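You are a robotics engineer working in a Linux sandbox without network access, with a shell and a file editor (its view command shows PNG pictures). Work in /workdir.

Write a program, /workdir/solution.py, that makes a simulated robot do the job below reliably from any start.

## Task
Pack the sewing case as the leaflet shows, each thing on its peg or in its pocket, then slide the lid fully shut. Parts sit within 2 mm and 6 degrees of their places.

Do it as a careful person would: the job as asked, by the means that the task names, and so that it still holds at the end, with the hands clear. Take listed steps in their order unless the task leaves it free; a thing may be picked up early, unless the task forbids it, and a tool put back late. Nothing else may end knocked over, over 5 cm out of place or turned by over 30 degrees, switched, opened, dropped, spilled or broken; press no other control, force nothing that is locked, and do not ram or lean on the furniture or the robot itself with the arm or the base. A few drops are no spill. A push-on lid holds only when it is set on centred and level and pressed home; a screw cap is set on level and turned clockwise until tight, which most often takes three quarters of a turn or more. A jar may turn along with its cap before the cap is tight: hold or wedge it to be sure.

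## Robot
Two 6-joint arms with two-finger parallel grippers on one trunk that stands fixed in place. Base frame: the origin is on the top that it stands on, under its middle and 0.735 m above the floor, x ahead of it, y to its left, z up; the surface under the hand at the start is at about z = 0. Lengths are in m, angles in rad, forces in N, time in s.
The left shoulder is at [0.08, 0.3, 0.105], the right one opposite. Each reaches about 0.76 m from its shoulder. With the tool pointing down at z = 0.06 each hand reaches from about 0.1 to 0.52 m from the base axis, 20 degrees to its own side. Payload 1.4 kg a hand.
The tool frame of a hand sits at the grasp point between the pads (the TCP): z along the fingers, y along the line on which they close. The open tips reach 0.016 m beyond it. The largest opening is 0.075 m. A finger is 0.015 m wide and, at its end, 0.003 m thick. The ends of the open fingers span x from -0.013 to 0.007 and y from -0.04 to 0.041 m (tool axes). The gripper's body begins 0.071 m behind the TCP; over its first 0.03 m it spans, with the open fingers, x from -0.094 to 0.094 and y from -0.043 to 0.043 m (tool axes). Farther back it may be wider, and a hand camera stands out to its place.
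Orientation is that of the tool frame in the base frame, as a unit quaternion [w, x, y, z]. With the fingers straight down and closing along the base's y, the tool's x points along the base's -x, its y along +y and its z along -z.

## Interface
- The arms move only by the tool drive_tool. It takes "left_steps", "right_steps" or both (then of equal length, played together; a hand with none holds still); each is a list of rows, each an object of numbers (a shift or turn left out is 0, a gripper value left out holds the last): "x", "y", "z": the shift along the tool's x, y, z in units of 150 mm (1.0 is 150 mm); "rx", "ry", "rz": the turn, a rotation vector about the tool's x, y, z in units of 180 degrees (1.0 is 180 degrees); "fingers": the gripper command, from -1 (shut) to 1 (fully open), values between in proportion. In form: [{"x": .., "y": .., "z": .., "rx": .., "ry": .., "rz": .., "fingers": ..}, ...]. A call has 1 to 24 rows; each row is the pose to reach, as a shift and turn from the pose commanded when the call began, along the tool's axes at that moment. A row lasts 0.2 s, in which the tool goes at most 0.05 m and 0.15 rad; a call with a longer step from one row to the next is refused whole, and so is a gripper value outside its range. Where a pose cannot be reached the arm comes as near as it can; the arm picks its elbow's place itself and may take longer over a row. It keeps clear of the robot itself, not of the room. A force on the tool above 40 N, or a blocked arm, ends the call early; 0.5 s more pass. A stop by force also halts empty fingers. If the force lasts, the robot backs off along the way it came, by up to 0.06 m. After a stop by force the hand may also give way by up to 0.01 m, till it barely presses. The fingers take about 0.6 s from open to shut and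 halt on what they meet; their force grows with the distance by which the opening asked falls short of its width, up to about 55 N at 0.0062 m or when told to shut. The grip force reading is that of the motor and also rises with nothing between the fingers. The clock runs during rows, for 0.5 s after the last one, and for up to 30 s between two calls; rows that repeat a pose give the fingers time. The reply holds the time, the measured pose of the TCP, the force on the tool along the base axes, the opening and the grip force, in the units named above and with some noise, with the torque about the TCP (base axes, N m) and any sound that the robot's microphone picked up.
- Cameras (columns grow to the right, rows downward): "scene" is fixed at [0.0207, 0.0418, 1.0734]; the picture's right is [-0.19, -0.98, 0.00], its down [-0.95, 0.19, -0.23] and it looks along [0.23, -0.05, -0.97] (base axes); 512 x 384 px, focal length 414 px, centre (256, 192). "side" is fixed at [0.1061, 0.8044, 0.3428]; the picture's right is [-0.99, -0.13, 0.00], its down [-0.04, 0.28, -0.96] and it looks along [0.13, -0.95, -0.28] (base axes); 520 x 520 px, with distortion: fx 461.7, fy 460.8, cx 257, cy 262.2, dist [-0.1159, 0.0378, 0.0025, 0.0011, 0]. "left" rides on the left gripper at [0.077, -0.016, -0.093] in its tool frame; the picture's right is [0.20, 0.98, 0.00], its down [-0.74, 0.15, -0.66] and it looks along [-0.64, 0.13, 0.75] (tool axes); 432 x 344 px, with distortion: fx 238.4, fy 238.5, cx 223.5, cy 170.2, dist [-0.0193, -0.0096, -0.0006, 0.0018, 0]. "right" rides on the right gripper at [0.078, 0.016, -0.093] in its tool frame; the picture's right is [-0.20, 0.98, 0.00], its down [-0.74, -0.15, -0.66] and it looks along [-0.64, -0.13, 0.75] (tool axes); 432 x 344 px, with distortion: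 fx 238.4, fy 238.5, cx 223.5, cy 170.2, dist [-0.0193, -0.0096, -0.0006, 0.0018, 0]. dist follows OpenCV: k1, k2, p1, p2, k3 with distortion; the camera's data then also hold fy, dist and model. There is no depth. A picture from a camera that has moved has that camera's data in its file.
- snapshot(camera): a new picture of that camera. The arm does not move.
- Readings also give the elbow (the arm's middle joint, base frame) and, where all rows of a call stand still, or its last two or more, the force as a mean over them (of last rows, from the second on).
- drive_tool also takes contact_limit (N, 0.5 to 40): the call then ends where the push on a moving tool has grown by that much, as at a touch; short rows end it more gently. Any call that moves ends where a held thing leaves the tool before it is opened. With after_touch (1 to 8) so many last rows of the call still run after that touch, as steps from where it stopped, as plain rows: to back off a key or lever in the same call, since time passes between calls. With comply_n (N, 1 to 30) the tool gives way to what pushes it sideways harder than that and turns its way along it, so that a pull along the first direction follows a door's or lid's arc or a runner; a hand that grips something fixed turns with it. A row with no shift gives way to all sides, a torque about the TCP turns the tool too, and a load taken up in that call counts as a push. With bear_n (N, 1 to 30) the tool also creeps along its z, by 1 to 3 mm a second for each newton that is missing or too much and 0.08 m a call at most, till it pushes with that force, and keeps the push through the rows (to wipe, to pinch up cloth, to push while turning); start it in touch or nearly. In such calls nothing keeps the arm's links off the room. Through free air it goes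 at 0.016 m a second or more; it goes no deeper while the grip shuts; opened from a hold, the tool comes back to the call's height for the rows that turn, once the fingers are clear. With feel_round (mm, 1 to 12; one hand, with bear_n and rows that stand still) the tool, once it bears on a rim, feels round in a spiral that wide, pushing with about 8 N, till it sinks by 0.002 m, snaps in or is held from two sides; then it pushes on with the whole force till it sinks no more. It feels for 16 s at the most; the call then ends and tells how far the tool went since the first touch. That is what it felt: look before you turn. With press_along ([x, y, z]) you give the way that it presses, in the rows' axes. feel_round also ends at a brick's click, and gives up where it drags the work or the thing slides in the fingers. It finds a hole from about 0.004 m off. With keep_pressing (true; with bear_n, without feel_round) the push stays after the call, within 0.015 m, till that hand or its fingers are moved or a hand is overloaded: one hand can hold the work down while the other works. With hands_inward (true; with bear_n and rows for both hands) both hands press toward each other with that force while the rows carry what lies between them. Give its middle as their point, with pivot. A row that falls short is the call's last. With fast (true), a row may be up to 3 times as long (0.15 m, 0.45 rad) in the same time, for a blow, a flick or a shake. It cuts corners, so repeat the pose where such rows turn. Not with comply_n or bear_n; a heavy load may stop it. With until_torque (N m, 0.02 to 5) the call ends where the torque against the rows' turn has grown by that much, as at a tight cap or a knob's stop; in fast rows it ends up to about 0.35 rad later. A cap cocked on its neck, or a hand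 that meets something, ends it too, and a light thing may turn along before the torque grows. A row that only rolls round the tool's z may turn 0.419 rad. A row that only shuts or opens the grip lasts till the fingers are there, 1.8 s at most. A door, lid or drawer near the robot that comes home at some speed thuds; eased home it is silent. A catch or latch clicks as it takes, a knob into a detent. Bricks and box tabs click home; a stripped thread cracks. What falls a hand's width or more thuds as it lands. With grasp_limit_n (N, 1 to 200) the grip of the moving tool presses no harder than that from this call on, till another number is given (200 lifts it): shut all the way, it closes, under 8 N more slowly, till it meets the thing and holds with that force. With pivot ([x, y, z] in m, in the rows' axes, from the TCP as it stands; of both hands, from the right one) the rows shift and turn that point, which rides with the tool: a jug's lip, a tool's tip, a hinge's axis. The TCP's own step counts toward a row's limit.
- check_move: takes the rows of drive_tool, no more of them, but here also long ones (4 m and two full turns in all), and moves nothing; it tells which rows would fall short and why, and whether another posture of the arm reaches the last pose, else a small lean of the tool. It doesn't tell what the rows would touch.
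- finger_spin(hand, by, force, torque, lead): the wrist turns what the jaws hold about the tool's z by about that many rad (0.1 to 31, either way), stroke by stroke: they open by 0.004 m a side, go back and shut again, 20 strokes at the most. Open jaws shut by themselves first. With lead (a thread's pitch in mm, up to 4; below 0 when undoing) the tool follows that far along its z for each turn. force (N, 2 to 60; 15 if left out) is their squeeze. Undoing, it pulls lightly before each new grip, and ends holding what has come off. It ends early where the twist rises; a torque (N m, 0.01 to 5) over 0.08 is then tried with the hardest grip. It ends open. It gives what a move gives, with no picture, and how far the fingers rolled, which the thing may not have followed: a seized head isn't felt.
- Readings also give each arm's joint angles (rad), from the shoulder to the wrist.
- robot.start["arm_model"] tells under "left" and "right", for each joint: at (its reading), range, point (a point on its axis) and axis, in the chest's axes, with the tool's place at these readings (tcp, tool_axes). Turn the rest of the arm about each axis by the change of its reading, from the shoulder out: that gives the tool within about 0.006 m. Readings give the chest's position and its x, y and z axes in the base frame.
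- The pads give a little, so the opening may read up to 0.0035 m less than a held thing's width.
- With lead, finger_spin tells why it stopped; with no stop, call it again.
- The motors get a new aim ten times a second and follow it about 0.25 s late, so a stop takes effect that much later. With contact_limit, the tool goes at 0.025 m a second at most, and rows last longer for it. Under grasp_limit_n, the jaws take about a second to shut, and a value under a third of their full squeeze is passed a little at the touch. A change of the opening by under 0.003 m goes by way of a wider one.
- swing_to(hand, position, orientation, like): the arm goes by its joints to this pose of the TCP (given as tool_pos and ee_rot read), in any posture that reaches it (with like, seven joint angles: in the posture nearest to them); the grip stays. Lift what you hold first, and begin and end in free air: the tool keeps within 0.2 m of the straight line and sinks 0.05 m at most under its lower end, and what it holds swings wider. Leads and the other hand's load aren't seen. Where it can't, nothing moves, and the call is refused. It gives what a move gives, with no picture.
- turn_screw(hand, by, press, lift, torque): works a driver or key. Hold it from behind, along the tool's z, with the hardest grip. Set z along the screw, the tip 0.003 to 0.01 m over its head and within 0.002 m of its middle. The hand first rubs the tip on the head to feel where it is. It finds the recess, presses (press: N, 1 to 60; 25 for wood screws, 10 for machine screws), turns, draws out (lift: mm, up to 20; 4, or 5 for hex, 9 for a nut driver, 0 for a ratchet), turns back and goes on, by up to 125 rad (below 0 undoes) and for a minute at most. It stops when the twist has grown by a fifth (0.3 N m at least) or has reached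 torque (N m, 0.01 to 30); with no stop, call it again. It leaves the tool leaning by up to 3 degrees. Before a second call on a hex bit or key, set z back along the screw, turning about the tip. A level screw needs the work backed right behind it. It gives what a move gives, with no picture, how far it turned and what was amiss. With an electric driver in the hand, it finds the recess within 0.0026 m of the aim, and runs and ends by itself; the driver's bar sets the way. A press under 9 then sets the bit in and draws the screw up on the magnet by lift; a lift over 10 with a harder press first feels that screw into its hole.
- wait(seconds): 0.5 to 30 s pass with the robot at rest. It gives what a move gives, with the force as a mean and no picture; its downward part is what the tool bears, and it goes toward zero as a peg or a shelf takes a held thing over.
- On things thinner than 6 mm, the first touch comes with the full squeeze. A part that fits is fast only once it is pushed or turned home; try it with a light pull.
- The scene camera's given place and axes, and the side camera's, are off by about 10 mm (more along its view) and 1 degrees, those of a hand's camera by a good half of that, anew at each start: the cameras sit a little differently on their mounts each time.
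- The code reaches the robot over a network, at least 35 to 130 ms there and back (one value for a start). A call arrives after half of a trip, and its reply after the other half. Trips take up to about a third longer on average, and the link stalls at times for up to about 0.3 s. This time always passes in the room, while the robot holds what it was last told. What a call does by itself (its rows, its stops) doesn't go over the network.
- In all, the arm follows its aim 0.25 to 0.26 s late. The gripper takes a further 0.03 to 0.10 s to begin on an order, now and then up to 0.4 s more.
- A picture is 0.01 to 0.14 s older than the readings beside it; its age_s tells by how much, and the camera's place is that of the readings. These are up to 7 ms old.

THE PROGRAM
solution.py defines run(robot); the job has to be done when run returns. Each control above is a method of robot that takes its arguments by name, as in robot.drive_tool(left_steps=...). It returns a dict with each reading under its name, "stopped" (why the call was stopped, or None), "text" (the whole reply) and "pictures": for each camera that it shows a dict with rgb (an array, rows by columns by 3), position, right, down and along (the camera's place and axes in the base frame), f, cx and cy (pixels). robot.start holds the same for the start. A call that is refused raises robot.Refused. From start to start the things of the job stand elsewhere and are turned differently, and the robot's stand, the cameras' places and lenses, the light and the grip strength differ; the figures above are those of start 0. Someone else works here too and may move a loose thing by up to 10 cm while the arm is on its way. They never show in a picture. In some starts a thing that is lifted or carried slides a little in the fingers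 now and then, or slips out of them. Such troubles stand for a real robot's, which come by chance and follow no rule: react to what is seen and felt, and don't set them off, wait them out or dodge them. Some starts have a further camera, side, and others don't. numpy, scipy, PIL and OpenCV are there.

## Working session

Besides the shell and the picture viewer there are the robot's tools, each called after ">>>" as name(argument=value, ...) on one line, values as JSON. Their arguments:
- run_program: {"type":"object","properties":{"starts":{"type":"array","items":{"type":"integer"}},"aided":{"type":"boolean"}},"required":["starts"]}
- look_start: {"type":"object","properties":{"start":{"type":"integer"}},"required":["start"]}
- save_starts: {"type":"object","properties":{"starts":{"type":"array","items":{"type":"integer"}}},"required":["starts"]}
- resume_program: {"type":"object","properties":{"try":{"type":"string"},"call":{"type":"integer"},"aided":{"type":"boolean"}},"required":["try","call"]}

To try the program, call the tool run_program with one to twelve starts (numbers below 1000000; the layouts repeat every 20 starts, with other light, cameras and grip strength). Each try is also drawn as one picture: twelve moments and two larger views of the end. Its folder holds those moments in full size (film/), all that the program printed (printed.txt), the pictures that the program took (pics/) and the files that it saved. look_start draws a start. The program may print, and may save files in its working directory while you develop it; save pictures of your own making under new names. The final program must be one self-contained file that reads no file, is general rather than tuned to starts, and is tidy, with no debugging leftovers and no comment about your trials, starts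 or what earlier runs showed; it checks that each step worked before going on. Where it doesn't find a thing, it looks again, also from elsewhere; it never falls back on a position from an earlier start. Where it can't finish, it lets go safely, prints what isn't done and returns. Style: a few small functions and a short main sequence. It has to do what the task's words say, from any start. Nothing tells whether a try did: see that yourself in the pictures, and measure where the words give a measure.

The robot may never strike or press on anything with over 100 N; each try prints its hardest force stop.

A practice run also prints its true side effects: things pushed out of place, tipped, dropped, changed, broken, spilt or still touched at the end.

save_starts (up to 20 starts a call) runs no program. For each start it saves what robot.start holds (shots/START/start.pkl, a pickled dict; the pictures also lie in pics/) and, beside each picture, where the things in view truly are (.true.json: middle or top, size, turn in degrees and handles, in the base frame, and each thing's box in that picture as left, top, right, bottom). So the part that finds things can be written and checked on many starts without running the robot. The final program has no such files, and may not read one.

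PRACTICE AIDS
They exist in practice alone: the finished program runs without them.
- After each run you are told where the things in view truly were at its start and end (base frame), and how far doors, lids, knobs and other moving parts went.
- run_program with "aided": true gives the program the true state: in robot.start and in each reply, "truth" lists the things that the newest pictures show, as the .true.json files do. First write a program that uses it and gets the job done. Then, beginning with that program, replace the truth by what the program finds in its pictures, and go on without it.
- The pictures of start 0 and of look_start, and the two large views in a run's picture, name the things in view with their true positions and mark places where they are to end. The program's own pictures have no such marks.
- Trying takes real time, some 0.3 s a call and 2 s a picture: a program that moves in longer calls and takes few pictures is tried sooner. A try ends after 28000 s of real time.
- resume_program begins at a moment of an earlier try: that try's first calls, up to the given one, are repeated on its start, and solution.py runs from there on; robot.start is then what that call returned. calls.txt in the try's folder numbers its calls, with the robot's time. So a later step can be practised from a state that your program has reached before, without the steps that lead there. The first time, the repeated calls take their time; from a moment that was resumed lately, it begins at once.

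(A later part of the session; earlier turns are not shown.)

View /workdir/v/a.png

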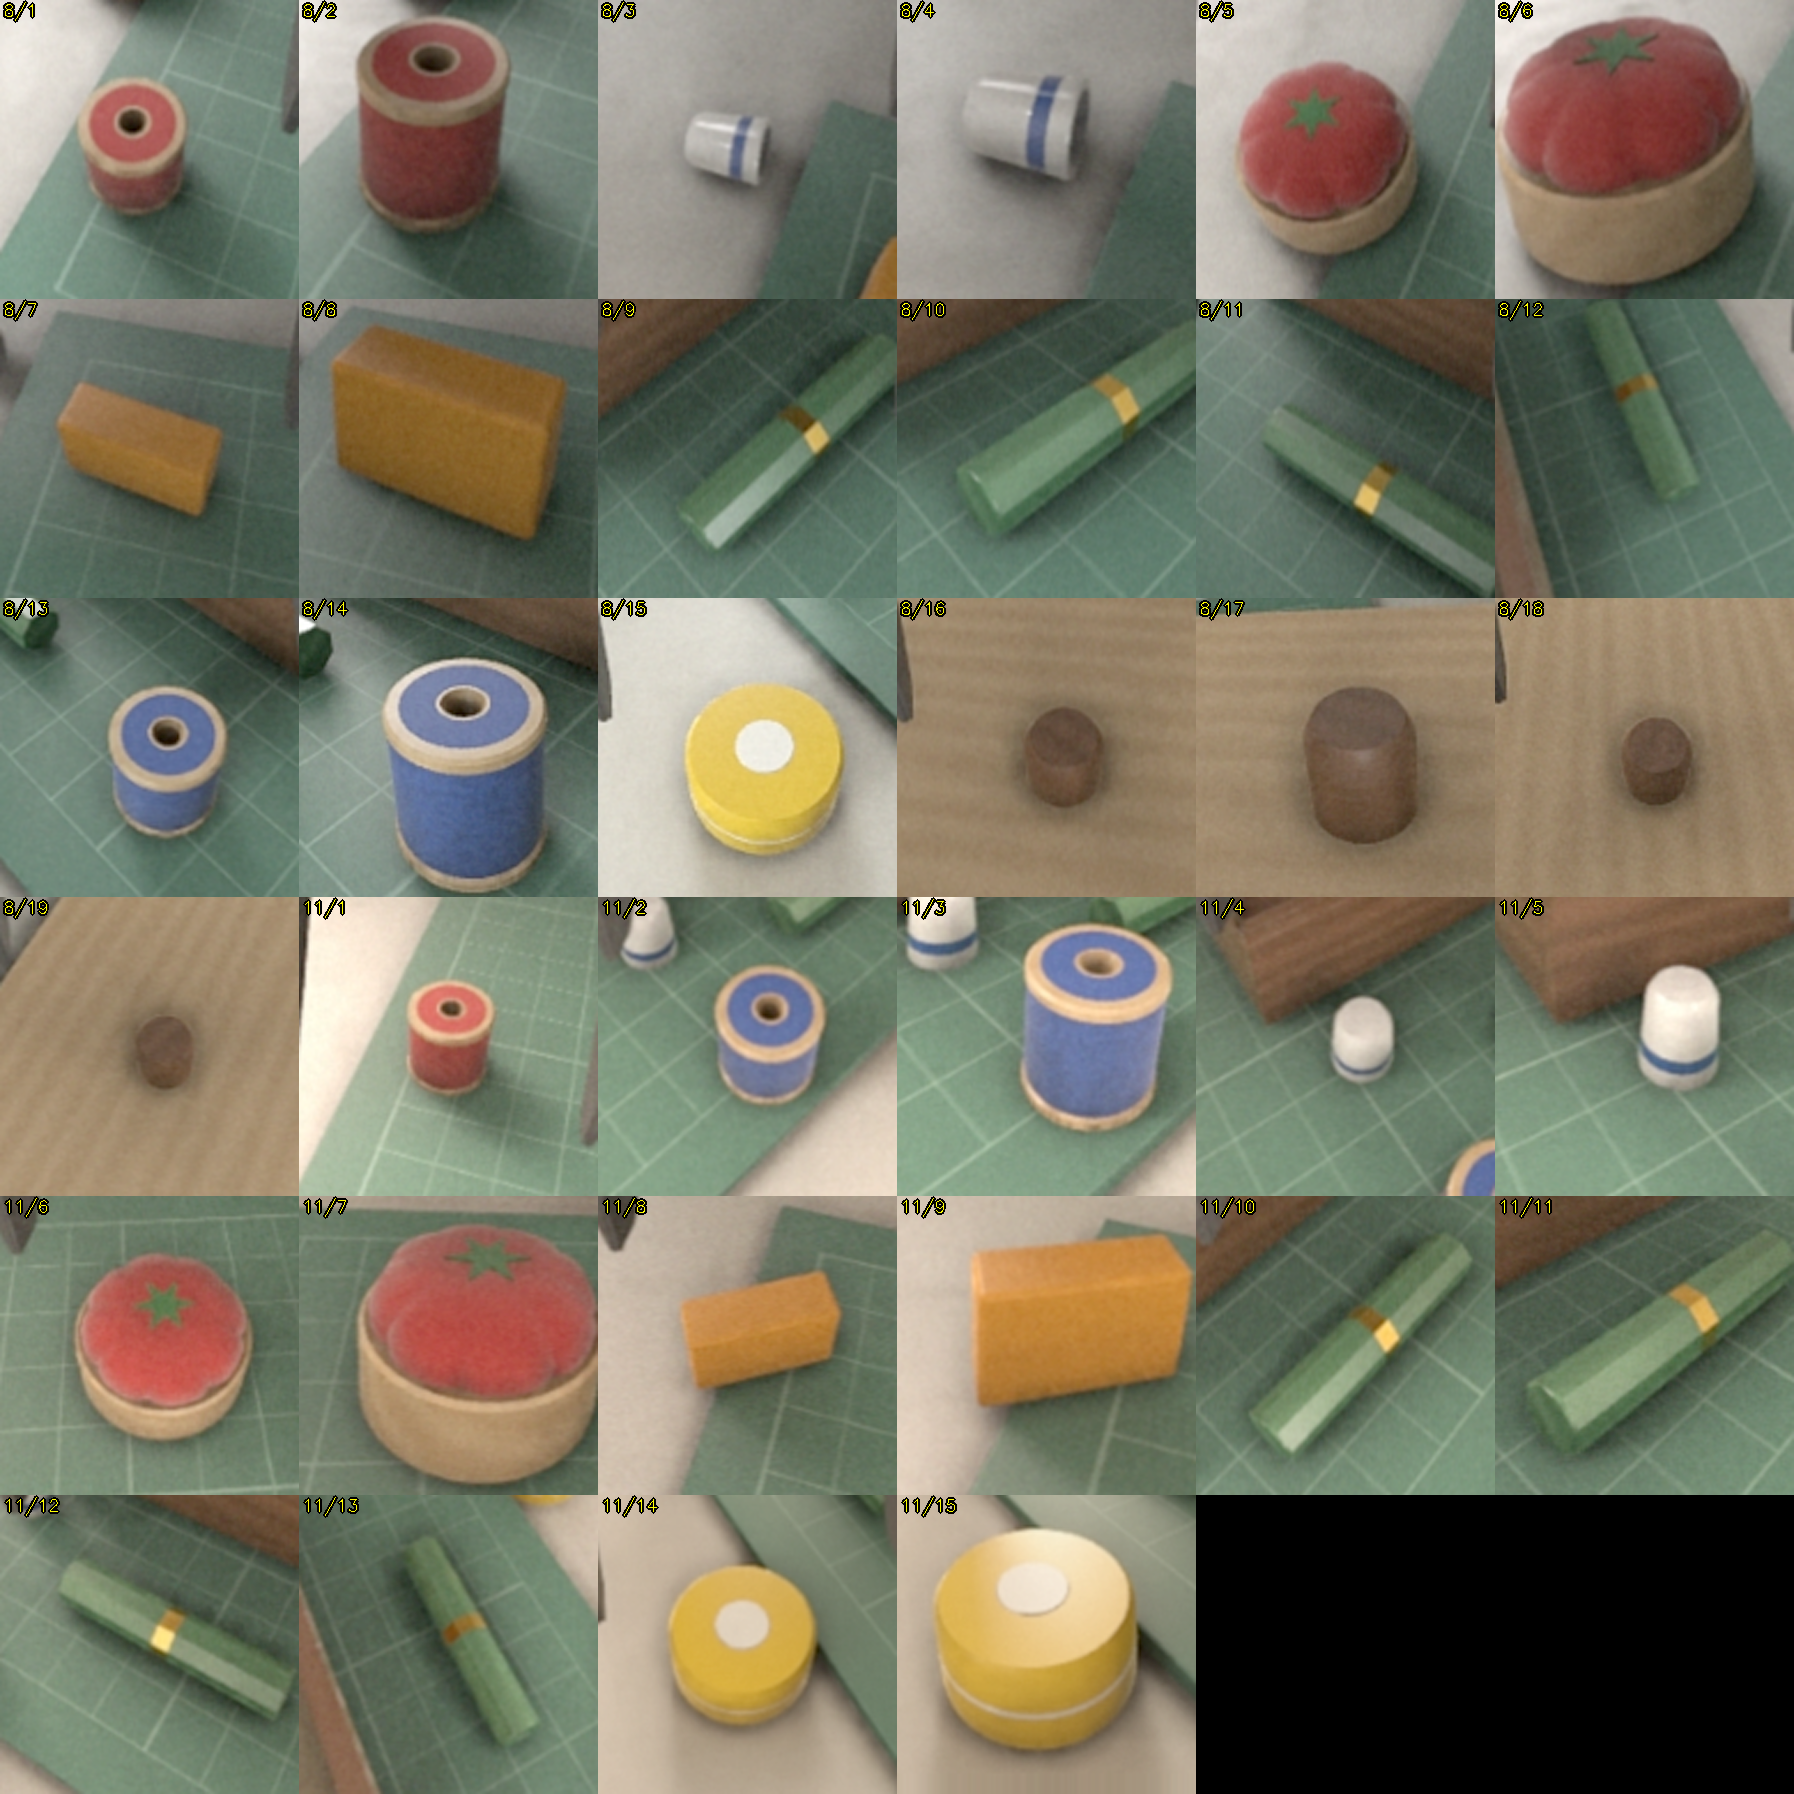

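```bash
cd /workdir && ls && ls src runs | head -60
```

```text
ba.py
ba_c.py
ba_f.py
case.pkl
fing.pkl
pics
runs
shots
solution.py
src
start0
util.py
v
runs:
002_start10
003_start0
004_start0
004_start1
005_start16
007_start11
007_start8
007_start9
008_start11
008_start8
008_start9

src:
a_geo.py
c_fit.py
e1.py
e2.py
e3.py
e_arm.py
k0.py
```

```bash
cd /workdir && cat src/a_geo.py src/c_fit.py
```

```text
"""Pack the sewing case in the leaflet's order and slide its lid shut.

The scene camera only says roughly where things are.  All fine work goes by the hand cameras:
models of the fingers, the case and the parts are fitted to the edges in their pictures, so a
held part is measured against its place in one and the same picture.
"""
from dataclasses import dataclass, field
from itertools import product

import cv2
import numpy as np
from numpy.linalg import inv, norm
from scipy.spatial import ConvexHull
from scipy.spatial.transform import Rotation

MM = 0.001
DEG = np.pi / 180
X, Y, Z = np.eye(3)


class Trouble(Exception):
    """A step did not work."""


# ---------------------------------------------------------------- poses

def rot(vector):
    return cv2.Rodrigues(np.asarray(vector, float))[0]


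def rotvec(pose):
    return Rotation.from_matrix(pose[:3, :3]).as_rotvec()


def frame(position=(0, 0, 0), axes=np.eye(3)):
    pose = np.eye(4)
    pose[:3, :3], pose[:3, 3] = axes, position
    return pose


def turn(vector):
    return frame(axes=rot(vector))


def apply(pose, points):
    return points @ pose[:3, :3].T + pose[:3, 3]


def unit(vectors):
    return vectors / (norm(vectors, axis=-1, keepdims=True) + 1e-12)


def between(a, b):
    """The shortest turn that takes direction a to direction b, as a rotation vector."""
    axis = np.cross(a, b)
    return unit(axis) * np.arctan2(norm(axis), a @ b)


def blend(a, b, share):
    step = inv(a) @ b
    return a @ frame(step[:3, 3] * share, rot(rotvec(step) * share))


def heading(vector):
    return np.arctan2(vector[1], vector[0])


def wrap(angle, period=2 * np.pi):
    return (angle + period / 2) % period - period / 2


# ---------------------------------------------------------------- shapes

class Solid:
    """A convex piece of one material; its corners are given in mm."""

    def __init__(self, material, corners, traced=True):
        hull = ConvexHull(np.asarray(corners, float) * MM)
        self.material, self.corners, self.traced = material, hull.points, traced
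        self.planes = np.unique(hull.equations.round(6), axis=0).astype(np.float32)


def block(material, xs, ys, zs, traced=True):
    return Solid(material, list(product(xs, ys, zs)), traced)


def lathe(material, profile, at=(0, 0), sides=32, traced=True):
    """A turned piece about z; the profile lists (radius, height)."""
    angles = (np.arange(sides) + 0.5) * 2 * np.pi / sides
    return Solid(material, [(at[0] + r * np.cos(a), at[1] + r * np.sin(a), z)
                            for r, z in profile for a in angles], traced)


# ---------------------------------------------------------------- fitting models to pictures

def colour_code(rgb):
    """Log brightness and two log colour ratios, which shade hardly changes."""
    r, g, b = np.moveaxis(np.log(np.maximum(rgb, 0) + 6.0), -1, 0)
    return np.stack([(r + g + b) / 3, r - g, b - g], -1)


class View:
    """A picture freed of lens distortion.  Poses given to its methods are in the camera's frame."""

    def __init__(self, picture, balance=1.0):
        self.focal = np.array([picture["f"], picture.get("fy", picture["f"])])
        self.centre = np.array([picture["cx"], picture["cy"]]) - 0.5
        self.rgb = np.asarray(picture["rgb"], np.float32) * np.float32(balance)
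        self.size = np.array(self.rgb.shape[1::-1])
        if picture.get("dist") is not None:
            lens = np.diag([*self.focal, 1.0])
            lens[:2, 2] = self.centre
            maps = cv2.initUndistortRectifyMap(lens, np.asarray(picture["dist"], float), None, lens,
                                               self.rgb.shape[1::-1], cv2.CV_32FC1)
            self.rgb = cv2.remap(self.rgb, *maps, cv2.INTER_CUBIC, borderMode=cv2.BORDER_REPLICATE)
        axes = np.array([picture["right"], picture["down"], picture["along"]]).T
        self.pose = frame(picture["position"], Rotation.from_matrix(axes).as_matrix())

    def pixels(self, points):
        return points[..., :2] / np.maximum(points[..., 2:], MM) * self.focal + self.centre

    def rays(self, pixels):
        return np.concatenate([(pixels - self.centre) / self.focal, np.ones_like(pixels[..., :1])], -1)

    def shows(self, pixels, border=3):
        return ((pixels >= border) & (pixels <= self.size - 1 - border)).all(-1)

    def colours(self, pixels):
        return cv2.remap(self.rgb, pixels.astype(np.float32), None, cv2.INTER_LINEAR,
                         borderMode=cv2.BORDER_REPLICATE)

    def cast(self, bodies, pixels):
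        """The solid that each pixel shows (or None), for bodies given as (solids, pose)."""
        rays = self.rays(pixels).astype(np.float32)
        depth, seen = np.full(len(rays), np.inf), np.full(len(rays), None)
        for solids, pose in bodies:
            back = inv(pose).astype(np.float32)
            for solid in solids:
                corners = self.pixels(in_front(apply(pose, solid.corners)))
                if not len(corners):
                    continue
                near = np.flatnonzero(((pixels >= corners.min(0)) & (pixels <= corners.max(0))).all(1))
                slope = rays[near] @ (solid.planes[:, :3] @ back[:3, :3]).T + np.float32(1e-12)
                cross = -(solid.planes @ back[:, 3]) / slope
                enter = np.where(slope < 0, cross, 0).max(1)
                hit = (enter < np.where(slope > 0, cross, np.inf).min(1)) & (enter < depth[near])
                depth[near[hit]], seen[near[hit]] = enter[hit], solid
        return seen

    def outline(self, solid, pose, spacing):
        """Points along a solid's silhouette, with the outward normals in the picture."""
        corners = in_front(apply(pose, solid.corners))
        if len(corners) < 3:
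            return np.zeros((0, 3)), np.zeros((0, 2))
        order = cv2.convexHull(self.pixels(corners).astype(np.float32), returnPoints=False)[:, 0]
        ring = corners[np.r_[order, order[0]]]
        steps = np.diff(self.pixels(ring), axis=0)
        run = np.r_[0, np.cumsum(norm(steps, axis=1))]
        marks = np.arange(spacing / 2, run[-1], spacing)
        side = np.searchsorted(run, marks) - 1
        share = ((marks - run[side]) / np.diff(run)[side])[:, None]
        a, b = (1 - share) / ring[side, 2:], share / ring[side + 1, 2:]
        points = (a * ring[side] + b * ring[side + 1]) / (a + b)
        keep = self.shows(self.pixels(points))
        return points[keep], unit(steps[side[keep]][:, ::-1] * [1, -1])

    def edges(self, solids, pose, others=(), spacing=3.0):
        """A body's visible edges: points in its frame, normals, materials within and beyond."""
        traced = [solid for solid in solids if solid.traced]
        lines = [self.outline(solid, pose, spacing) for solid in traced]
        owner = np.repeat(np.array(traced), [len(points) for points, _ in lines])
        points, normals = (np.concatenate(column) for column in zip(*lines))
        probes = self.pixels(points) + np.array([-1.6, -0.3, 0.5, 1.6])[:, None, None] * normals
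        seen = self.cast([(solids, pose), *others], probes.reshape(-1, 2)).reshape(4, -1)
        deep, within, beyond, far = np.array([[MATERIALS.index(solid and solid.material) for solid in row]
                                              for row in seen], int)
        keep = (seen[1] == owner) & (deep == within) & (beyond == far) & (within != beyond)
        self.owner = owner[keep]
        return apply(inv(pose), points[keep]), normals[keep], within[keep], beyond[keep]

    def edge_strength(self, pixels, normals, within, beyond, reach):
        """How well each pixel step along the normals, out to +-reach, looks like the expected edge."""
        steps = np.arange(-reach - 2, reach + 3)[:, None]
        line = pixels[:, None] + steps * normals[:, None]
        along = (normals[:, ::-1] * [1, -1])[:, None]
        rgb = sum(self.colours(line + k * along) for k in (-1, 0, 1)) / 3
        code = colour_code(rgb)
        level = (rgb[:, 4:] + rgb[:, :-4]).mean(-1) / 2 + 15
        change = rgb[:, 3:-1] - rgb[:, 1:-3]
        change -= 0.5 * change.mean(-1, keepdims=True)
        slope = norm(change, axis=-1)
        return slope, np.tanh(slope / level / 0.15) * likeness(code[:, :-4], code[:, 4:], within, beyond)


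def in_front(corners, near=0.012):
    """The corners of that part of a convex solid which lies in front of the camera."""
    front = corners[:, 2] > near
    if front.all() or len(corners) > 16:
        return corners[front]
    a, b = corners[front][:, None], corners[~front][None]
    cuts = a + (b - a) * (a[..., 2:] - near) / (a[..., 2:] - b[..., 2:])
    return np.vstack([corners[front], cuts.reshape(-1, 3)])


def peaks(slope, strength, count=3):
    """The likeliest edges on each search line: offsets to a fraction of a pixel, and strengths."""
    left, mid, right = slope[:, :-2], slope[:, 1:-1], slope[:, 2:]
    worth = strength[:, 1:-1] * ((mid >= left) & (mid > right))
    offset = np.clip((right - left) / (2 * (2 * mid - left - right) + 1e-6), -0.5, 0.5)
    offset += np.arange(mid.shape[1]) - mid.shape[1] // 2
    best = np.argsort(-worth, axis=1)[:, :count]
    return np.take_along_axis(offset, best, 1), np.take_along_axis(worth, best, 1)
```

```bash
cd /workdir && cat src/e_arm.py src/e3.py util.py
```

```text
# ---------------------------------------------------------------- the arms

JOINTS = [0, 1, 3, 4, 5, 6]
DEAD_BAND = np.array([5, 14, 9, 9, 8, 8]) * 0.001     # how far each joint's friction lets it lag
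DOWN = np.diag([-1.0, 1.0, -1.0])
FULL_OPENING = 0.075
TRAVEL_HEIGHT = 0.12


def pointing(yaw, lean=0.0):
    """Tool axes with the fingers down, the camera facing yaw, and the tips leaning that way."""
    return rot(Z * yaw) @ rot(-Y * lean) @ DOWN


class Chain:
    """An arm's kinematics."""

    def __init__(self, model, chest):
        self.rest, self.limits = np.array(model["at"])[JOINTS], np.array(model["range"])[JOINTS]
        self.points, self.axes = np.array(model["point"])[JOINTS] + chest, unit(np.array(model["axis"])[JOINTS])
        self.tool = frame(np.add(model["tcp"], chest), rot(rotvec(np.array(model["tool_axes"]).T)))

    def bearing(self, position):
        return heading(position[:2] - self.points[0, :2])

    def forward(self, angles):
        """The tool's pose and its Jacobian."""
        pose, points, axes = np.eye(4), [], []
        for point, axis, angle in zip(self.points, self.axes, angles - self.rest):
            points.append(apply(pose, point))
            axes.append(pose[:3, :3] @ axis)
            swing = rot(axis * angle)
            pose = pose @ frame(point - swing @ point, swing)
        pose = pose @ self.tool
        return pose, np.hstack([np.cross(axes, pose[:3, 3] - points), axes]).T

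    def solve(self, goal):
        """Joint angles for a pose, and their least distance from a limit (below 0: out of reach)."""
        angles, bearing = self.rest.copy(), self.bearing(goal[:3, 3])
        angles[0] = bearing * self.axes[0, 2]
        angles[5] = wrap(heading(goal[:3, 1]) - np.pi / 2 - bearing) * self.axes[5, 2]
        for _ in range(20):
            pose, jacobian = self.forward(angles)
            miss = np.r_[goal[:3, 3] - pose[:3, 3], rotvec(goal @ pose.T - np.outer(goal[:, 3], pose[:, 3]))]
            if np.abs(miss).max() < 2e-5:
                room = np.minimum(angles - self.limits[:, 0], self.limits[:, 1] - angles)
                return angles, (room - [0, 0, 0.25, 0, 0, 0]).min()
            change = np.linalg.solve(jacobian.T @ jacobian + 1e-5 * np.eye(6), jacobian.T @ miss)
            angles = angles + change * min(1.0, 0.5 / np.abs(change).max())
        return angles, -1.0

    def eased(self, pose):
        """The pose with the tool leaning outward just enough for the arm to reach it."""
        across = rot(Z * self.bearing(pose[:3, 3])) @ -Y
        for lean in np.arange(0, 50, 2) * DEG:
            trial = frame(pose[:3, 3], rot(across * lean) @ pose[:3, :3])
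            if self.solve(trial)[1] > 0.04:
                return trial
        raise Trouble("a pose is out of reach")


class Arm:
    """Moves one arm.  Its poses are those of the motors' readings."""

    def __init__(self, robot, name):
        self.robot, self.name, self.reply = robot, name, robot.start
        self.chain = Chain(robot.start["arm_model"][name], robot.start["chest position"])
        self.aim = self.reading
        self.resync()

    @property
    def reading(self):
        axes = Rotation.from_quat(np.roll(self.reply[self.name + "_ee_rot"], -1)).as_matrix()
        return frame(self.reply[self.name + "_tool_pos"], axes)

    @property
    def opening(self):
        return self.reply[self.name + "_grip_width"]

    def resync(self):
        """Command a known pose, since rows count from the commanded one."""
        angles = np.array(self.reply[self.name + "_joint angles"])[JOINTS]
        self.aim = self.chain.forward(np.clip(angles, *(self.chain.limits + [0.03, -0.03]).T))[0]
        orientation = np.roll(Rotation.from_matrix(self.aim[:3, :3]).as_quat(), 1)
        try:
            self.reply = self.robot.swing_to(hand=self.name, position=self.aim[:3, 3].tolist(),
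                                             orientation=orientation.tolist())
        except self.robot.Refused:
            self.aim = self.reading

    def play(self, poses, opening=None, **options):
        """Drive through the poses, one a row."""
        for first in range(0, len(poses), 24):
            rows = []
            for pose in poses[first:first + 24]:
                step = inv(self.aim) @ pose
                values = np.r_[step[:3, 3] / 0.15, rotvec(step) / np.pi].round(7).tolist()
                rows.append(dict(zip(("x", "y", "z", "rx", "ry", "rz"), values)))
                if opening is not None:
                    rows[-1]["fingers"] = float(np.clip(2 * opening / FULL_OPENING - 1, -1, 1))
            self.reply = self.robot.drive_tool(**{self.name + "_steps": rows}, **options)
            self.aim = pose
            if self.reply["stopped"] or "out of reach" in self.reply["text"]:
                reason = self.reply["stopped"] or "out of reach"
                self.resync()
                raise Trouble(f"the {self.name} arm stopped: {reason}")

    def follow(self, corners, speed=0.15, opening=None, **options):
        """Drive along straight lines through the corners."""
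        poses = [self.aim]
        for corner in corners:
            begin = poses[-1]
            step = inv(begin) @ corner
            count = int(max(norm(step[:3, 3]) / (0.2 * speed), norm(rotvec(step)) / 0.14)) + 1
            poses += [blend(begin, corner, (k + 1) / count) for k in range(count)]
        self.play(poses[1:] + poses[-1:], opening, **options)

    def travel(self, goal, opening=None, height=TRAVEL_HEIGHT, speed=0.18):
        """Go up, over everything on the table, and down to the goal."""
        chain = self.chain
        ends = [chain.eased(frame([*pose[:2, 3], max(height, pose[2, 3])], pose[:3, :3]))
                for pose in (self.aim, goal)]
        first, last = (chain.solve(pose)[0] for pose in ends)
        corners = [chain.eased(frame(blend(self.aim, ends[0], 0.5)[:3, 3], self.aim[:3, :3]))]
        for share in np.linspace(0, 1, int(np.abs(last - first).max() / 0.2) + 2):
            pose = chain.forward(first + share * (last - first))[0]
            pose[2, 3] = ends[0][2, 3] + share * (ends[1][2, 3] - ends[0][2, 3])
            corners.append(chain.eased(pose))
        corners.append(chain.eased(frame(blend(goal, ends[1], 0.5)[:3, 3], goal[:3, :3])))
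        self.follow(corners + [chain.eased(goal)], speed, opening)

import pickle,time
def run(robot):
    log=[];A={h:Arm(robot,h) for h in ('left','right')};res={}
    def snap(a,tag,cam=None):
        x=robot.snapshot(camera=cam or a.name);tr.update({t['name']:t for t in x['truth']})
        log.append(dict(tag=tag,h=a.name,pic=x['pictures'][cam or a.name],truth=dict(tr),r={k:v for k,v in a.reply.items() if k.startswith(a.name)},cmd=a.aim))
    tr={t['name']:t for t in robot.start['truth']}
    rad=lambda a,p,lean=0,roll=0:frame(p,pointing(a.chain.bearing(np.array(p))+roll*DEG,lean*DEG))
    for h,a in A.items():
        s=1 if h=='left' else -1
        a.travel(rad(a,(0.11,s*0.44,0.12),25))
    snap(a,'scene','scene')
    for h,a in A.items():
        s=1 if h=='left' else -1
        for n in list(tr):
            t=tr[n];p=np.array(t['centre'])
            if max(t['size'])>0.1 and 'lid' not in n or p[2]<0 or p[1]*s<0:continue
            try:
                a.travel(rad(a,(p[0],p[1],0.065),0,0));snap(a,n)
                p=np.array(tr[n]['centre']);d=unit(p[:2]-a.chain.points[0,:2])
                a.follow([a.chain.eased(rad(a,(*(p[:2]+d*0.025),0.06),30,0))]);snap(a,n)
                if 'lid' in n or 'needle' in n:
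                    a.travel(rad(a,(p[0],p[1],0.09),0,80));snap(a,n)
                    a.travel(rad(a,(p[0],p[1],0.13),0,-70));snap(a,n)
            except Trouble as e:print(n,e)
        a.travel(rad(a,(0.11,s*0.44,0.12),25))
    a=A['right'];rng=np.random.default_rng(0);ch=a.chain
    T0=rad(a,(0.40,-0.25,0.07),10);a.travel(T0)
    for m in ('int','band','bandw','dither'):
        res[m]=[]
        for k in range(8):
            G=frame(rng.uniform(-0.004,0.004,3))@T0;E=[]
            for it in range(6):
                e=G[:3,3]-a.reading[:3,3];qm=ch.solve(a.reading)[0];qc=ch.solve(a.aim)[0];Jm=ch.forward(qm)[1]
                if m=='int':a.play([frame(e)@a.aim]*2)
                elif m=='dither':
                    qc=ch.solve(frame(e)@a.aim if it or k else G)[0]
                    a.play([ch.forward(qc+DEAD_BAND*x*(-1)**i)[0] for i,x in enumerate(np.r_[np.linspace(2.2,0.5,10),0,0])])
                else:
                    dq=np.zeros(6)
                    if m=='band':dq=np.linalg.solve(Jm,np.r_[e,0,0,0])
                    else:dq[[1,3,4]]=np.linalg.solve(Jm[:3][:,[1,3,4]],e)
                    a.play([ch.forward(qm+dq+0.8*DEAD_BAND*np.tanh(dq/0.001)-[0,.002,0,0,0,0])[0]]*2)
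                E.append(np.r_[G[:3,3]-a.reading[:3,3],ch.solve(a.reading)[0]-ch.solve(a.aim)[0]])
            res[m].append(E)
    pickle.dump((log,res),open('log.pkl','wb'))
import cv2,numpy as np,pickle,json,glob
def proj(c,P):
    P=np.asarray(P,float)-np.array(c['position'])
    x=P@np.array(c['right']);y=P@np.array(c['down']);z=P@np.array(c['along'])
    x=x/z;y=y/z
    if c.get('dist') is not None:
        k1,k2,p1,p2,k3=c['dist'];r=x*x+y*y;g=1+r*(k1+r*(k2+r*k3))
        x,y=x*g+2*p1*x*y+p2*(r+2*x*x),y*g+p1*(r+2*y*y)+2*p2*x*y
    return np.stack([c['f']*x+c['cx'],c.get('fy',c['f'])*y+c['cy']],-1)
def top(c,z=0.02,res=0.0015,x0=0.05,x1=0.6,y0=-0.58,y1=0.55):
    X,Y=np.meshgrid(np.arange(x1,x0,-res),np.arange(y1,y0,-res),indexing='ij')
    uv=proj(c,np.stack([X,Y,X*0+z],-1)).astype(np.float32)
    return cv2.remap(c['rgb'],uv[...,0],uv[...,1],cv2.INTER_CUBIC)
def start(i): return pickle.load(open(f'/workdir/shots/{i}/start.pkl','rb'))
def truth(i):
    d={}
    for f in glob.glob(f'/workdir/shots/{i}/pics/*.true.json'):
        for t in json.load(open(f))['things']: d[t['name']]=t
    return d
def grid(ims,n):
    h=max(i.shape[0] for i in ims);w=max(i.shape[1] for i in ims)
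    ims=[cv2.copyMakeBorder(i,0,h-i.shape[0],0,w-i.shape[1],0) for i in ims]
    while len(ims)%n: ims.append(ims[0]*0)
    return np.vstack([np.hstack(ims[k:k+n]) for k in range(0,len(ims),n)])
def save(n,im): cv2.imwrite(f'/workdir/v/{n}.png',im[...,::-1] if im.ndim==3 else im)
def label(im,t):
    im=np.ascontiguousarray(im);cv2.putText(im,str(t),(3,16),0,0.55,(0,0,0),3);cv2.putText(im,str(t),(3,16),0,0.55,(255,255,0),1);return im
import sys;sys.path.insert(0,'/workdir/src')
np.set_printoptions(precision=3,suppress=True,linewidth=170)
def plot(series,title='',w=400,h=300,dots=False):
    im=np.full((h,w,3),255,np.uint8);A=np.vstack([np.c_[x,y] for x,y in series]);lo=A.min(0);hi=A.max(0)+1e-9
    f=lambda P:np.c_[20+(P[:,0]-lo[0])/(hi[0]-lo[0])*(w-30),h-20-(P[:,1]-lo[1])/(hi[1]-lo[1])*(h-45)].astype(np.int32)
    o=np.clip(f(np.zeros((1,2)))[0],-5,5000);cv2.line(im,(0,o[1]),(w,o[1]),(200,200,200));cv2.line(im,(o[0],0),(o[0],h),(200,200,200))
    for (x,y),c in zip(series,[(255,0,0),(0,150,0),(0,0,255),(0,0,0),(200,0,200),(0,170,170)]*9):
        P=f(np.c_[x,y])
        if not dots:cv2.polylines(im,[P],False,c)
        for p in P:cv2.circle(im,tuple(p),2,c,-1)
    cv2.putText(im,'%s x[%.3g,%.3g] y[%.3g,%.3g]'%(title,lo[0],hi[0],lo[1],hi[1]),(3,14),0,0.45,(0,0,0));return im
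def crop(im,x0,y0,x1,y1,s=4,flip=True):
    if flip: im=im[::-1,::-1]
    return cv2.resize(np.ascontiguousarray(im[max(y0,0):y1,max(x0,0):x1]),None,fx=s,fy=s,interpolation=cv2.INTER_CUBIC)
def bright(im,g=0.7): return (255*(im/255.)**g).astype(np.uint8)
def camT(c):
    from k0 import frame,Rot
    return frame(c['position'],Rot.from_matrix(np.array([c['right'],c['down'],c['along']]).T).as_matrix())
```

```bash
cd /workdir && cat ba.py ba_f.py ba_c.py
```

```text
# offline bundle adjustment of model dimensions
from util import *
from scipy.optimize import least_squares
exec(open('/workdir/src/a_geo.py').read());exec(open('/workdir/src/c_fit.py').read())
MATERIALS=[None,'finger','wall','felt','pocket','red','blue','pine','hole','china','yellow','wax','green','gold','lid','knob','leaf']
def likeness(a,b,w,o):
    r=np.ones(a.shape[:2])
    d=b[...,0]-a[...,0]
    f=(w==1)|(w==4);r[f]*=d[f]>0
    f=w==1;r[f]*=np.exp(-0.5*(norm(a[f][...,1:]-[0.05,-0.03],axis=-1)/0.15)**2)
    return r
def draw(v,bodies,s=2,box=None,others=()):
    im=bright(np.clip(cv2.resize(v.rgb,None,fx=s,fy=s,interpolation=cv2.INTER_CUBIC),0,255))
    for k,(S,T) in enumerate(bodies):
        P=v.edges(S,T,bodies[:k]+bodies[k+1:]+list(others),3.0)[0]
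        uv=(v.pixels(apply(T,P))+0.5)*s-0.5
        for p in uv:cv2.circle(im,tuple(np.round(p*16).astype(int)),12,[(0,255,255),(255,0,255),(255,255,0)][k%3],-1,cv2.LINE_AA,4)
        if k==0 and box:c=uv.mean(0)
    if box: im=cv2.getRectSubPix(im,(box,box),tuple(map(float,c)))
    return np.ascontiguousarray(im[::-1,::-1])
def step(T,d): return frame(T[:3,3]+d[:3],rot(d[3:])@T[:3,:3])
def jac(v,T,P,N):
    Q=apply(T,P);g=np.c_[N*v.focal,-(N*v.focal*Q[:,:2]).sum(1)/Q[:,2]]/Q[:,2:]
    return np.c_[g,np.cross(Q-T[:3,3],g)],g
def shift_search(v,S,T,others,R):
    P,N,w,o=v.edges(S,T,others,4.0);uv=v.pixels(apply(T,P))
    c=cv2.GaussianBlur(colour_code(v.rgb).astype(np.float32),(0,0),1.5);gx=cv2.Sobel(c,-1,1,0);gy=cv2.Sobel(c,-1,0,1)
    best=None;d=np.array(list(product(range(-R,R+1,2),repeat=2)),float)
    for sc in (0.93,0.965,1,1.035,1.07):
      for a in (-0.06,0,0.06):
        u=(uv-uv.mean(0))@rot([0,0,a])[:2,:2].T*sc+uv.mean(0)
        m=(u[None]+d[:,None]).astype(np.float32)
        g=cv2.remap(gx,m,None,0)*N[:,:1]+cv2.remap(gy,m,None,0)*N[:,1:]
        s=np.tanh(norm(g,axis=-1)/0.5);f=(w==1)|(w==4);s[:,f]*=np.sign(g[:,f,0]);s=s.mean(1)
        if best is None or s.max()>best[0]:best=(s.max(),m[s.argmax()])
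    r=least_squares(lambda x:np.r_[(v.pixels(apply(step(T,x),P))-best[1]).ravel(),x[3:]*100],np.zeros(6))
    return step(T,r.x)
def bundle(obs,model,par,sig,iters=8,prior=None,reach=5,tol0=2.0):
    # obs: dicts v,T,arg,others ; model(par,arg)->solids ; par dict ; sig dict of prior sigmas (free ones)
    keys=list(sig);p0=dict(par);n=len(keys)
    for it in range(iters):
        tol=max(0.5,tol0*0.75**it)
        H=np.zeros((n+6*len(obs),)*2);b=np.zeros(len(H));cache={};res=[]
        H[np.arange(n,len(H)),np.arange(n,len(H))]+=1e-3
        for i,o in enumerate(obs):
            i=o.get('pid',i)
            v,T,a=o['v'],o['T'],o.get('arg')
            if a not in cache:cache[a]=[model(par,a)]+[model({**par,k:par[k]+0.01},a) for k in keys]
            S=cache[a][0]
            P,N,w,ou=v.edges(S,T,o.get('others',()),2.0);own=v.owner
            off,st=peaks(*v.edge_strength(v.pixels(apply(T,P)),N,w,ou,reach))
            W=st/(1+(off/tol)**2)**2;k=W.argmax(1);r=off[np.arange(len(k)),k];W=W.max(1)
            Jp,g=jac(v,T,P,N);g=g@T[:3,:3];Jd=np.zeros((len(P),n));sid=np.zeros(len(P),int)
            for si,s in enumerate(S):
                m=own==s;sid[m]=si
                if not m.any() or not n:continue
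                C=s.corners;Cc=apply(T,C)
                if len(C)>16:
                    h=cv2.convexHull(v.pixels(Cc).astype(np.float32),returnPoints=False)[:,0];A,B=h,np.roll(h,1)
                else:A,B=np.triu_indices(len(C),1)
                D=C[B]-C[A];t=np.clip(((P[m][:,None]-C[A])*D).sum(-1)/((D*D).sum(-1)+1e-18),0,1)
                e=norm(C[A]+t[...,None]*D-P[m][:,None],axis=-1).argmin(1);t=t[np.arange(len(e)),e][:,None]
                for j in range(n):
                    dC=(cache[a][1+j][si].corners-C)/0.01
                    Jd[m,j]=((dC[A[e]]*(1-t)+dC[B[e]]*t)*g[m]).sum(1)
            Jf=np.c_[Jd,Jp];idx=np.r_[np.arange(n),n+6*i+np.arange(6)].astype(int)
            H[np.ix_(idx,idx)]+=Jf.T@(Jf*W[:,None]);b[idx]+=Jf.T@(W*r)
            ii=idx[n:];H[ii,ii]+=[1e4]*3+[1e2]*3
            if prior:
                r0=prior(o,T);Jr=np.array([(prior(o,step(T,1e-6*e))-r0)/1e-6 for e in np.eye(6)]).T
                H[np.ix_(ii,ii)]+=Jr.T@Jr;b[ii]-=Jr.T@r0
            o.update(score=W.mean(),r=r,W=W,sid=sid,P=P,rms=np.sqrt((W*r*r).sum()/W.sum()))
        for j,k in enumerate(keys):H[j,j]+=1/sig[k]**2;b[j]+=(p0[k]-par[k])/sig[k]**2
        d=np.linalg.solve(H,b)
        for j,k in enumerate(keys):par[k]+=d[j]
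        for i,o in enumerate(obs):i=o.get('pid',i);o['T']=step(o['T'],d[n+6*i:n+6*i+6])
    sd=np.sqrt(np.diag(inv(H)))
    print(' '.join('%s=%.2f(%.2f)'%(k,par[k],sd[j]) for j,k in enumerate(keys)))
    print('score',np.round([o['score'] for o in obs],2),'rms %.2f'%np.mean([o['rms'] for o in obs]))
    return par
MOUNT={'left':frame([.0776,-.0159,-.0935],rot(np.radians([-34.32,-27.96,74.73]))),'right':frame([.0776,.0159,-.0935],rot(np.radians([-29.51,-36.27,96.8])))}
def readpose(r,h):
    w,x,y,z=r[h+'_ee_rot'];return frame(r[h+'_tool_pos'],Rotation.from_quat([x,y,z,w]).as_matrix())
from ba import *
def fing(p,w):
    S=[]
    for s in (1,-1):
        def ring(k):return [(x,s*(w/2+y),p['z%d'%k]) for x in (p['xn%d'%k],p['xf%d'%k]) for y in (p['i%d'%k],p['o%d'%k])]
        S+=[Solid('finger',ring(0)+ring(1)),Solid('finger',ring(1)+ring(2))]
        S+=[block('finger',(-60,p['xn2']+0.5),(s*(w/2+p['i2']-0.5),s*(w/2+p['o2']+0.5)),(p['z2']+1,-62 if s<0 else -68),False)]
    S+=[block('finger',(-60,p['xn2']+1),(w/2-38,w/2+20),(-60,-90),False),block('finger',(-80,p['xn2']),(-48,48),(-68,-100),False)]
    return S
if __name__=='__main__':
    par=dict(z0=16,z1=-10,z2=-50,xn0=6,xn1=6,xn2=6,xf0=-5,xf1=-20,xf2=-45,i0=0,i1=1.3,i2=3.6,o0=2,o1=7.8,o2=25)
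    log=pickle.load(open('runs/005_start16/log.pkl','rb'))
    obs=[dict(v=View(l['pic']),h=l['h'],arg=[75,56.25,37.5,18.75,0][i%5],wt=0.2) for i,l in enumerate(log[:10]) if i%5<4]
    obs+=[dict(v=View(start(i)['pictures'][h]),h=h,arg=75,wt=1) for i in range(40) for h in MOUNT]
    for o in obs:o['T']=shift_search(o['v'],fing(par,o['arg']),inv(MOUNT[o['h']]),(),30)
    for i in range(8):obs[i]['pid']=i//4*4;obs[i]['T']=obs[i//4*4]['T']
    def prior(o,T):
        C=inv(T);M=MOUNT[o['h']];return np.r_[(C[:3,3]-M[:3,3])/0.004,rotvec(C@inv(M))/0.008]*o['wt']
    bundle(obs[:8],fing,par,{k:3 for k in par},14,prior,10,6)
    bundle(obs,fing,par,{},6,prior,10,6)
    bundle(obs,fing,par,{k:3 for k in par},14,prior,6,3)
    E=np.array([np.r_[(inv(o['T'])[:3,3]-MOUNT[o['h']][:3,3])*1000,np.degrees(rotvec(inv(o['T'])@inv(MOUNT[o['h']])))] for o in obs])
    print(E[:8]);print(E[8::2].mean(0),E[8::2].std(0));print(E[9::2].mean(0),E[9::2].std(0))
    k=np.argsort([o['score'] for o in obs])
    save('a',grid([draw(obs[i]['v'],[(fing(par,obs[i]['arg']),obs[i]['T'])])[:500] for i in [3,7,k[0],k[3]]],2))
    pickle.dump((par,[o['T'] for o in obs]),open('fing.pkl','wb'))
from ba import *
from ba_f import fing
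fp,FT=pickle.load(open('fing.pkl','rb'));fp.update(z2=-50,xn2=7.05,xf2=-63.3,i2=3.57,o2=23.6)
F=fing(fp,75)
def case(p,a=None):
    z=p['z'];e=0.02
    disc=lambda m,k,r:lathe(m,[(r*1.0032,z-1),(r*1.0032,z+e+(p['dz'] if m!='pocket' else 0))],(p[k+'x'],p[k+'y']))
    slot=lambda k:block('pocket',(p[k+'x']-p[k+'a'],p[k+'x']+p[k+'a']),(p[k+'y']-p[k+'b'],p[k+'y']+p[k+'b']),(z-1,z+e))
    S=[block('felt',(-p['ix'],p['ix2']),(-p['iy'],p['iy']),(z-0.01,z)),disc('red','r',p['dr']),disc('blue','b',p['dr']),disc('pocket','p',p['pr']),disc('pocket','t',p['tr']),slot('w'),slot('n')]
    for k in 'rb':S+=[lathe('pine',[(p['gr'],z),(p['gr'],p['gh']-2),(p['gr2'],p['gh'])],(p[k+'x'],p[k+'y']))]
    S+=[lathe('pine',[(p['hr'],z),(p['hr1'],p['hh1']),(p['hr2'],p['hh'])],(p['hx'],p['hy']))]
    L,W,H=p['L'],p['W'],p['H'];iy=p['iy']+0.02
    S+=[block('wall',(-L,-p['ix']-0.02),(-W,W),(0,H)),block('wall',(p['ix2']+0.02,L),(-W,W),(0,p['lo']))]
    for s in (1,-1):
        S+=[block('wall',(-L,L),(s*iy,s*W),(0,p['lo'])),block('wall',(-L,L),(s*79,s*W),(p['lo'],p['mid'])),block('wall',(-L,p['rail']),(s*iy,s*W),(p['mid'],H))]
    return S
if __name__=='__main__':
    par=dict(z=12,dz=0.1,dr=17,rx=-71,ry=37,bx=-21,by=37,px=62,py=24,pr=26.5,tx=-63,ty=-27,tr=22.5,wx=0,wy=-5,wa=22.5,wb=8.5,nx=37,ny=-44,na=42.5,nb=8.5,ix=107,ix2=107,iy=75,gr=3,gr2=2,gh=34,hr=7.5,hr1=6.5,hr2=4,hh1=26,hh=30,hx=21,hy=41,L=115,W=83,H=58,lo=46,mid=53,rail=85)
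    log=pickle.load(open('runs/005_start16/log.pkl','rb'));obs=[]
    for i,l in enumerate(log):
        if l['tag']=='case' and i not in (39,40) or i in (22,24,25,46,47,42):
            v=View(l['pic']);t=l['truth']['wooden sewing case'];Tf=FT[0 if l['h']=='left' else 4]
            C=frame([*t['centre'][:2],0.006],rot(Z*t['yaw']*DEG));ot=[(F,Tf)]
            obs.append(dict(v=v,i=i,l=l,C=C,Tf=Tf,others=ot,T=shift_search(v,case(par),Tf@inv(readpose(l['r'],l['h']))@C,ot,36)))
    bundle(obs,case,par,{},8,None,12,8)
    sig={k:2 for k in par if k not in 'LWH'}
    bundle(obs,case,par,sig,12,None,8,4)
    bundle(obs,case,par,sig,8,None,4,1)
    for o in obs:
        T=o['C']@inv(o['T'])@o['Tf'];R=readpose(o['l']['r'],o['l']['h']);print(o['i'],(T[:3,3]-R[:3,3])*1000,np.degrees(rotvec(T@inv(R))),o['l']['r'][o['l']['h']+'_joint angles'])
    pickle.dump((par,obs),open('case.pkl','wb'))
    save('a',grid([draw(o['v'],[(case(par),o['T'])],others=o['others'])[150:] for o in obs if o['i'] in (13,22,34,47)],2))
```

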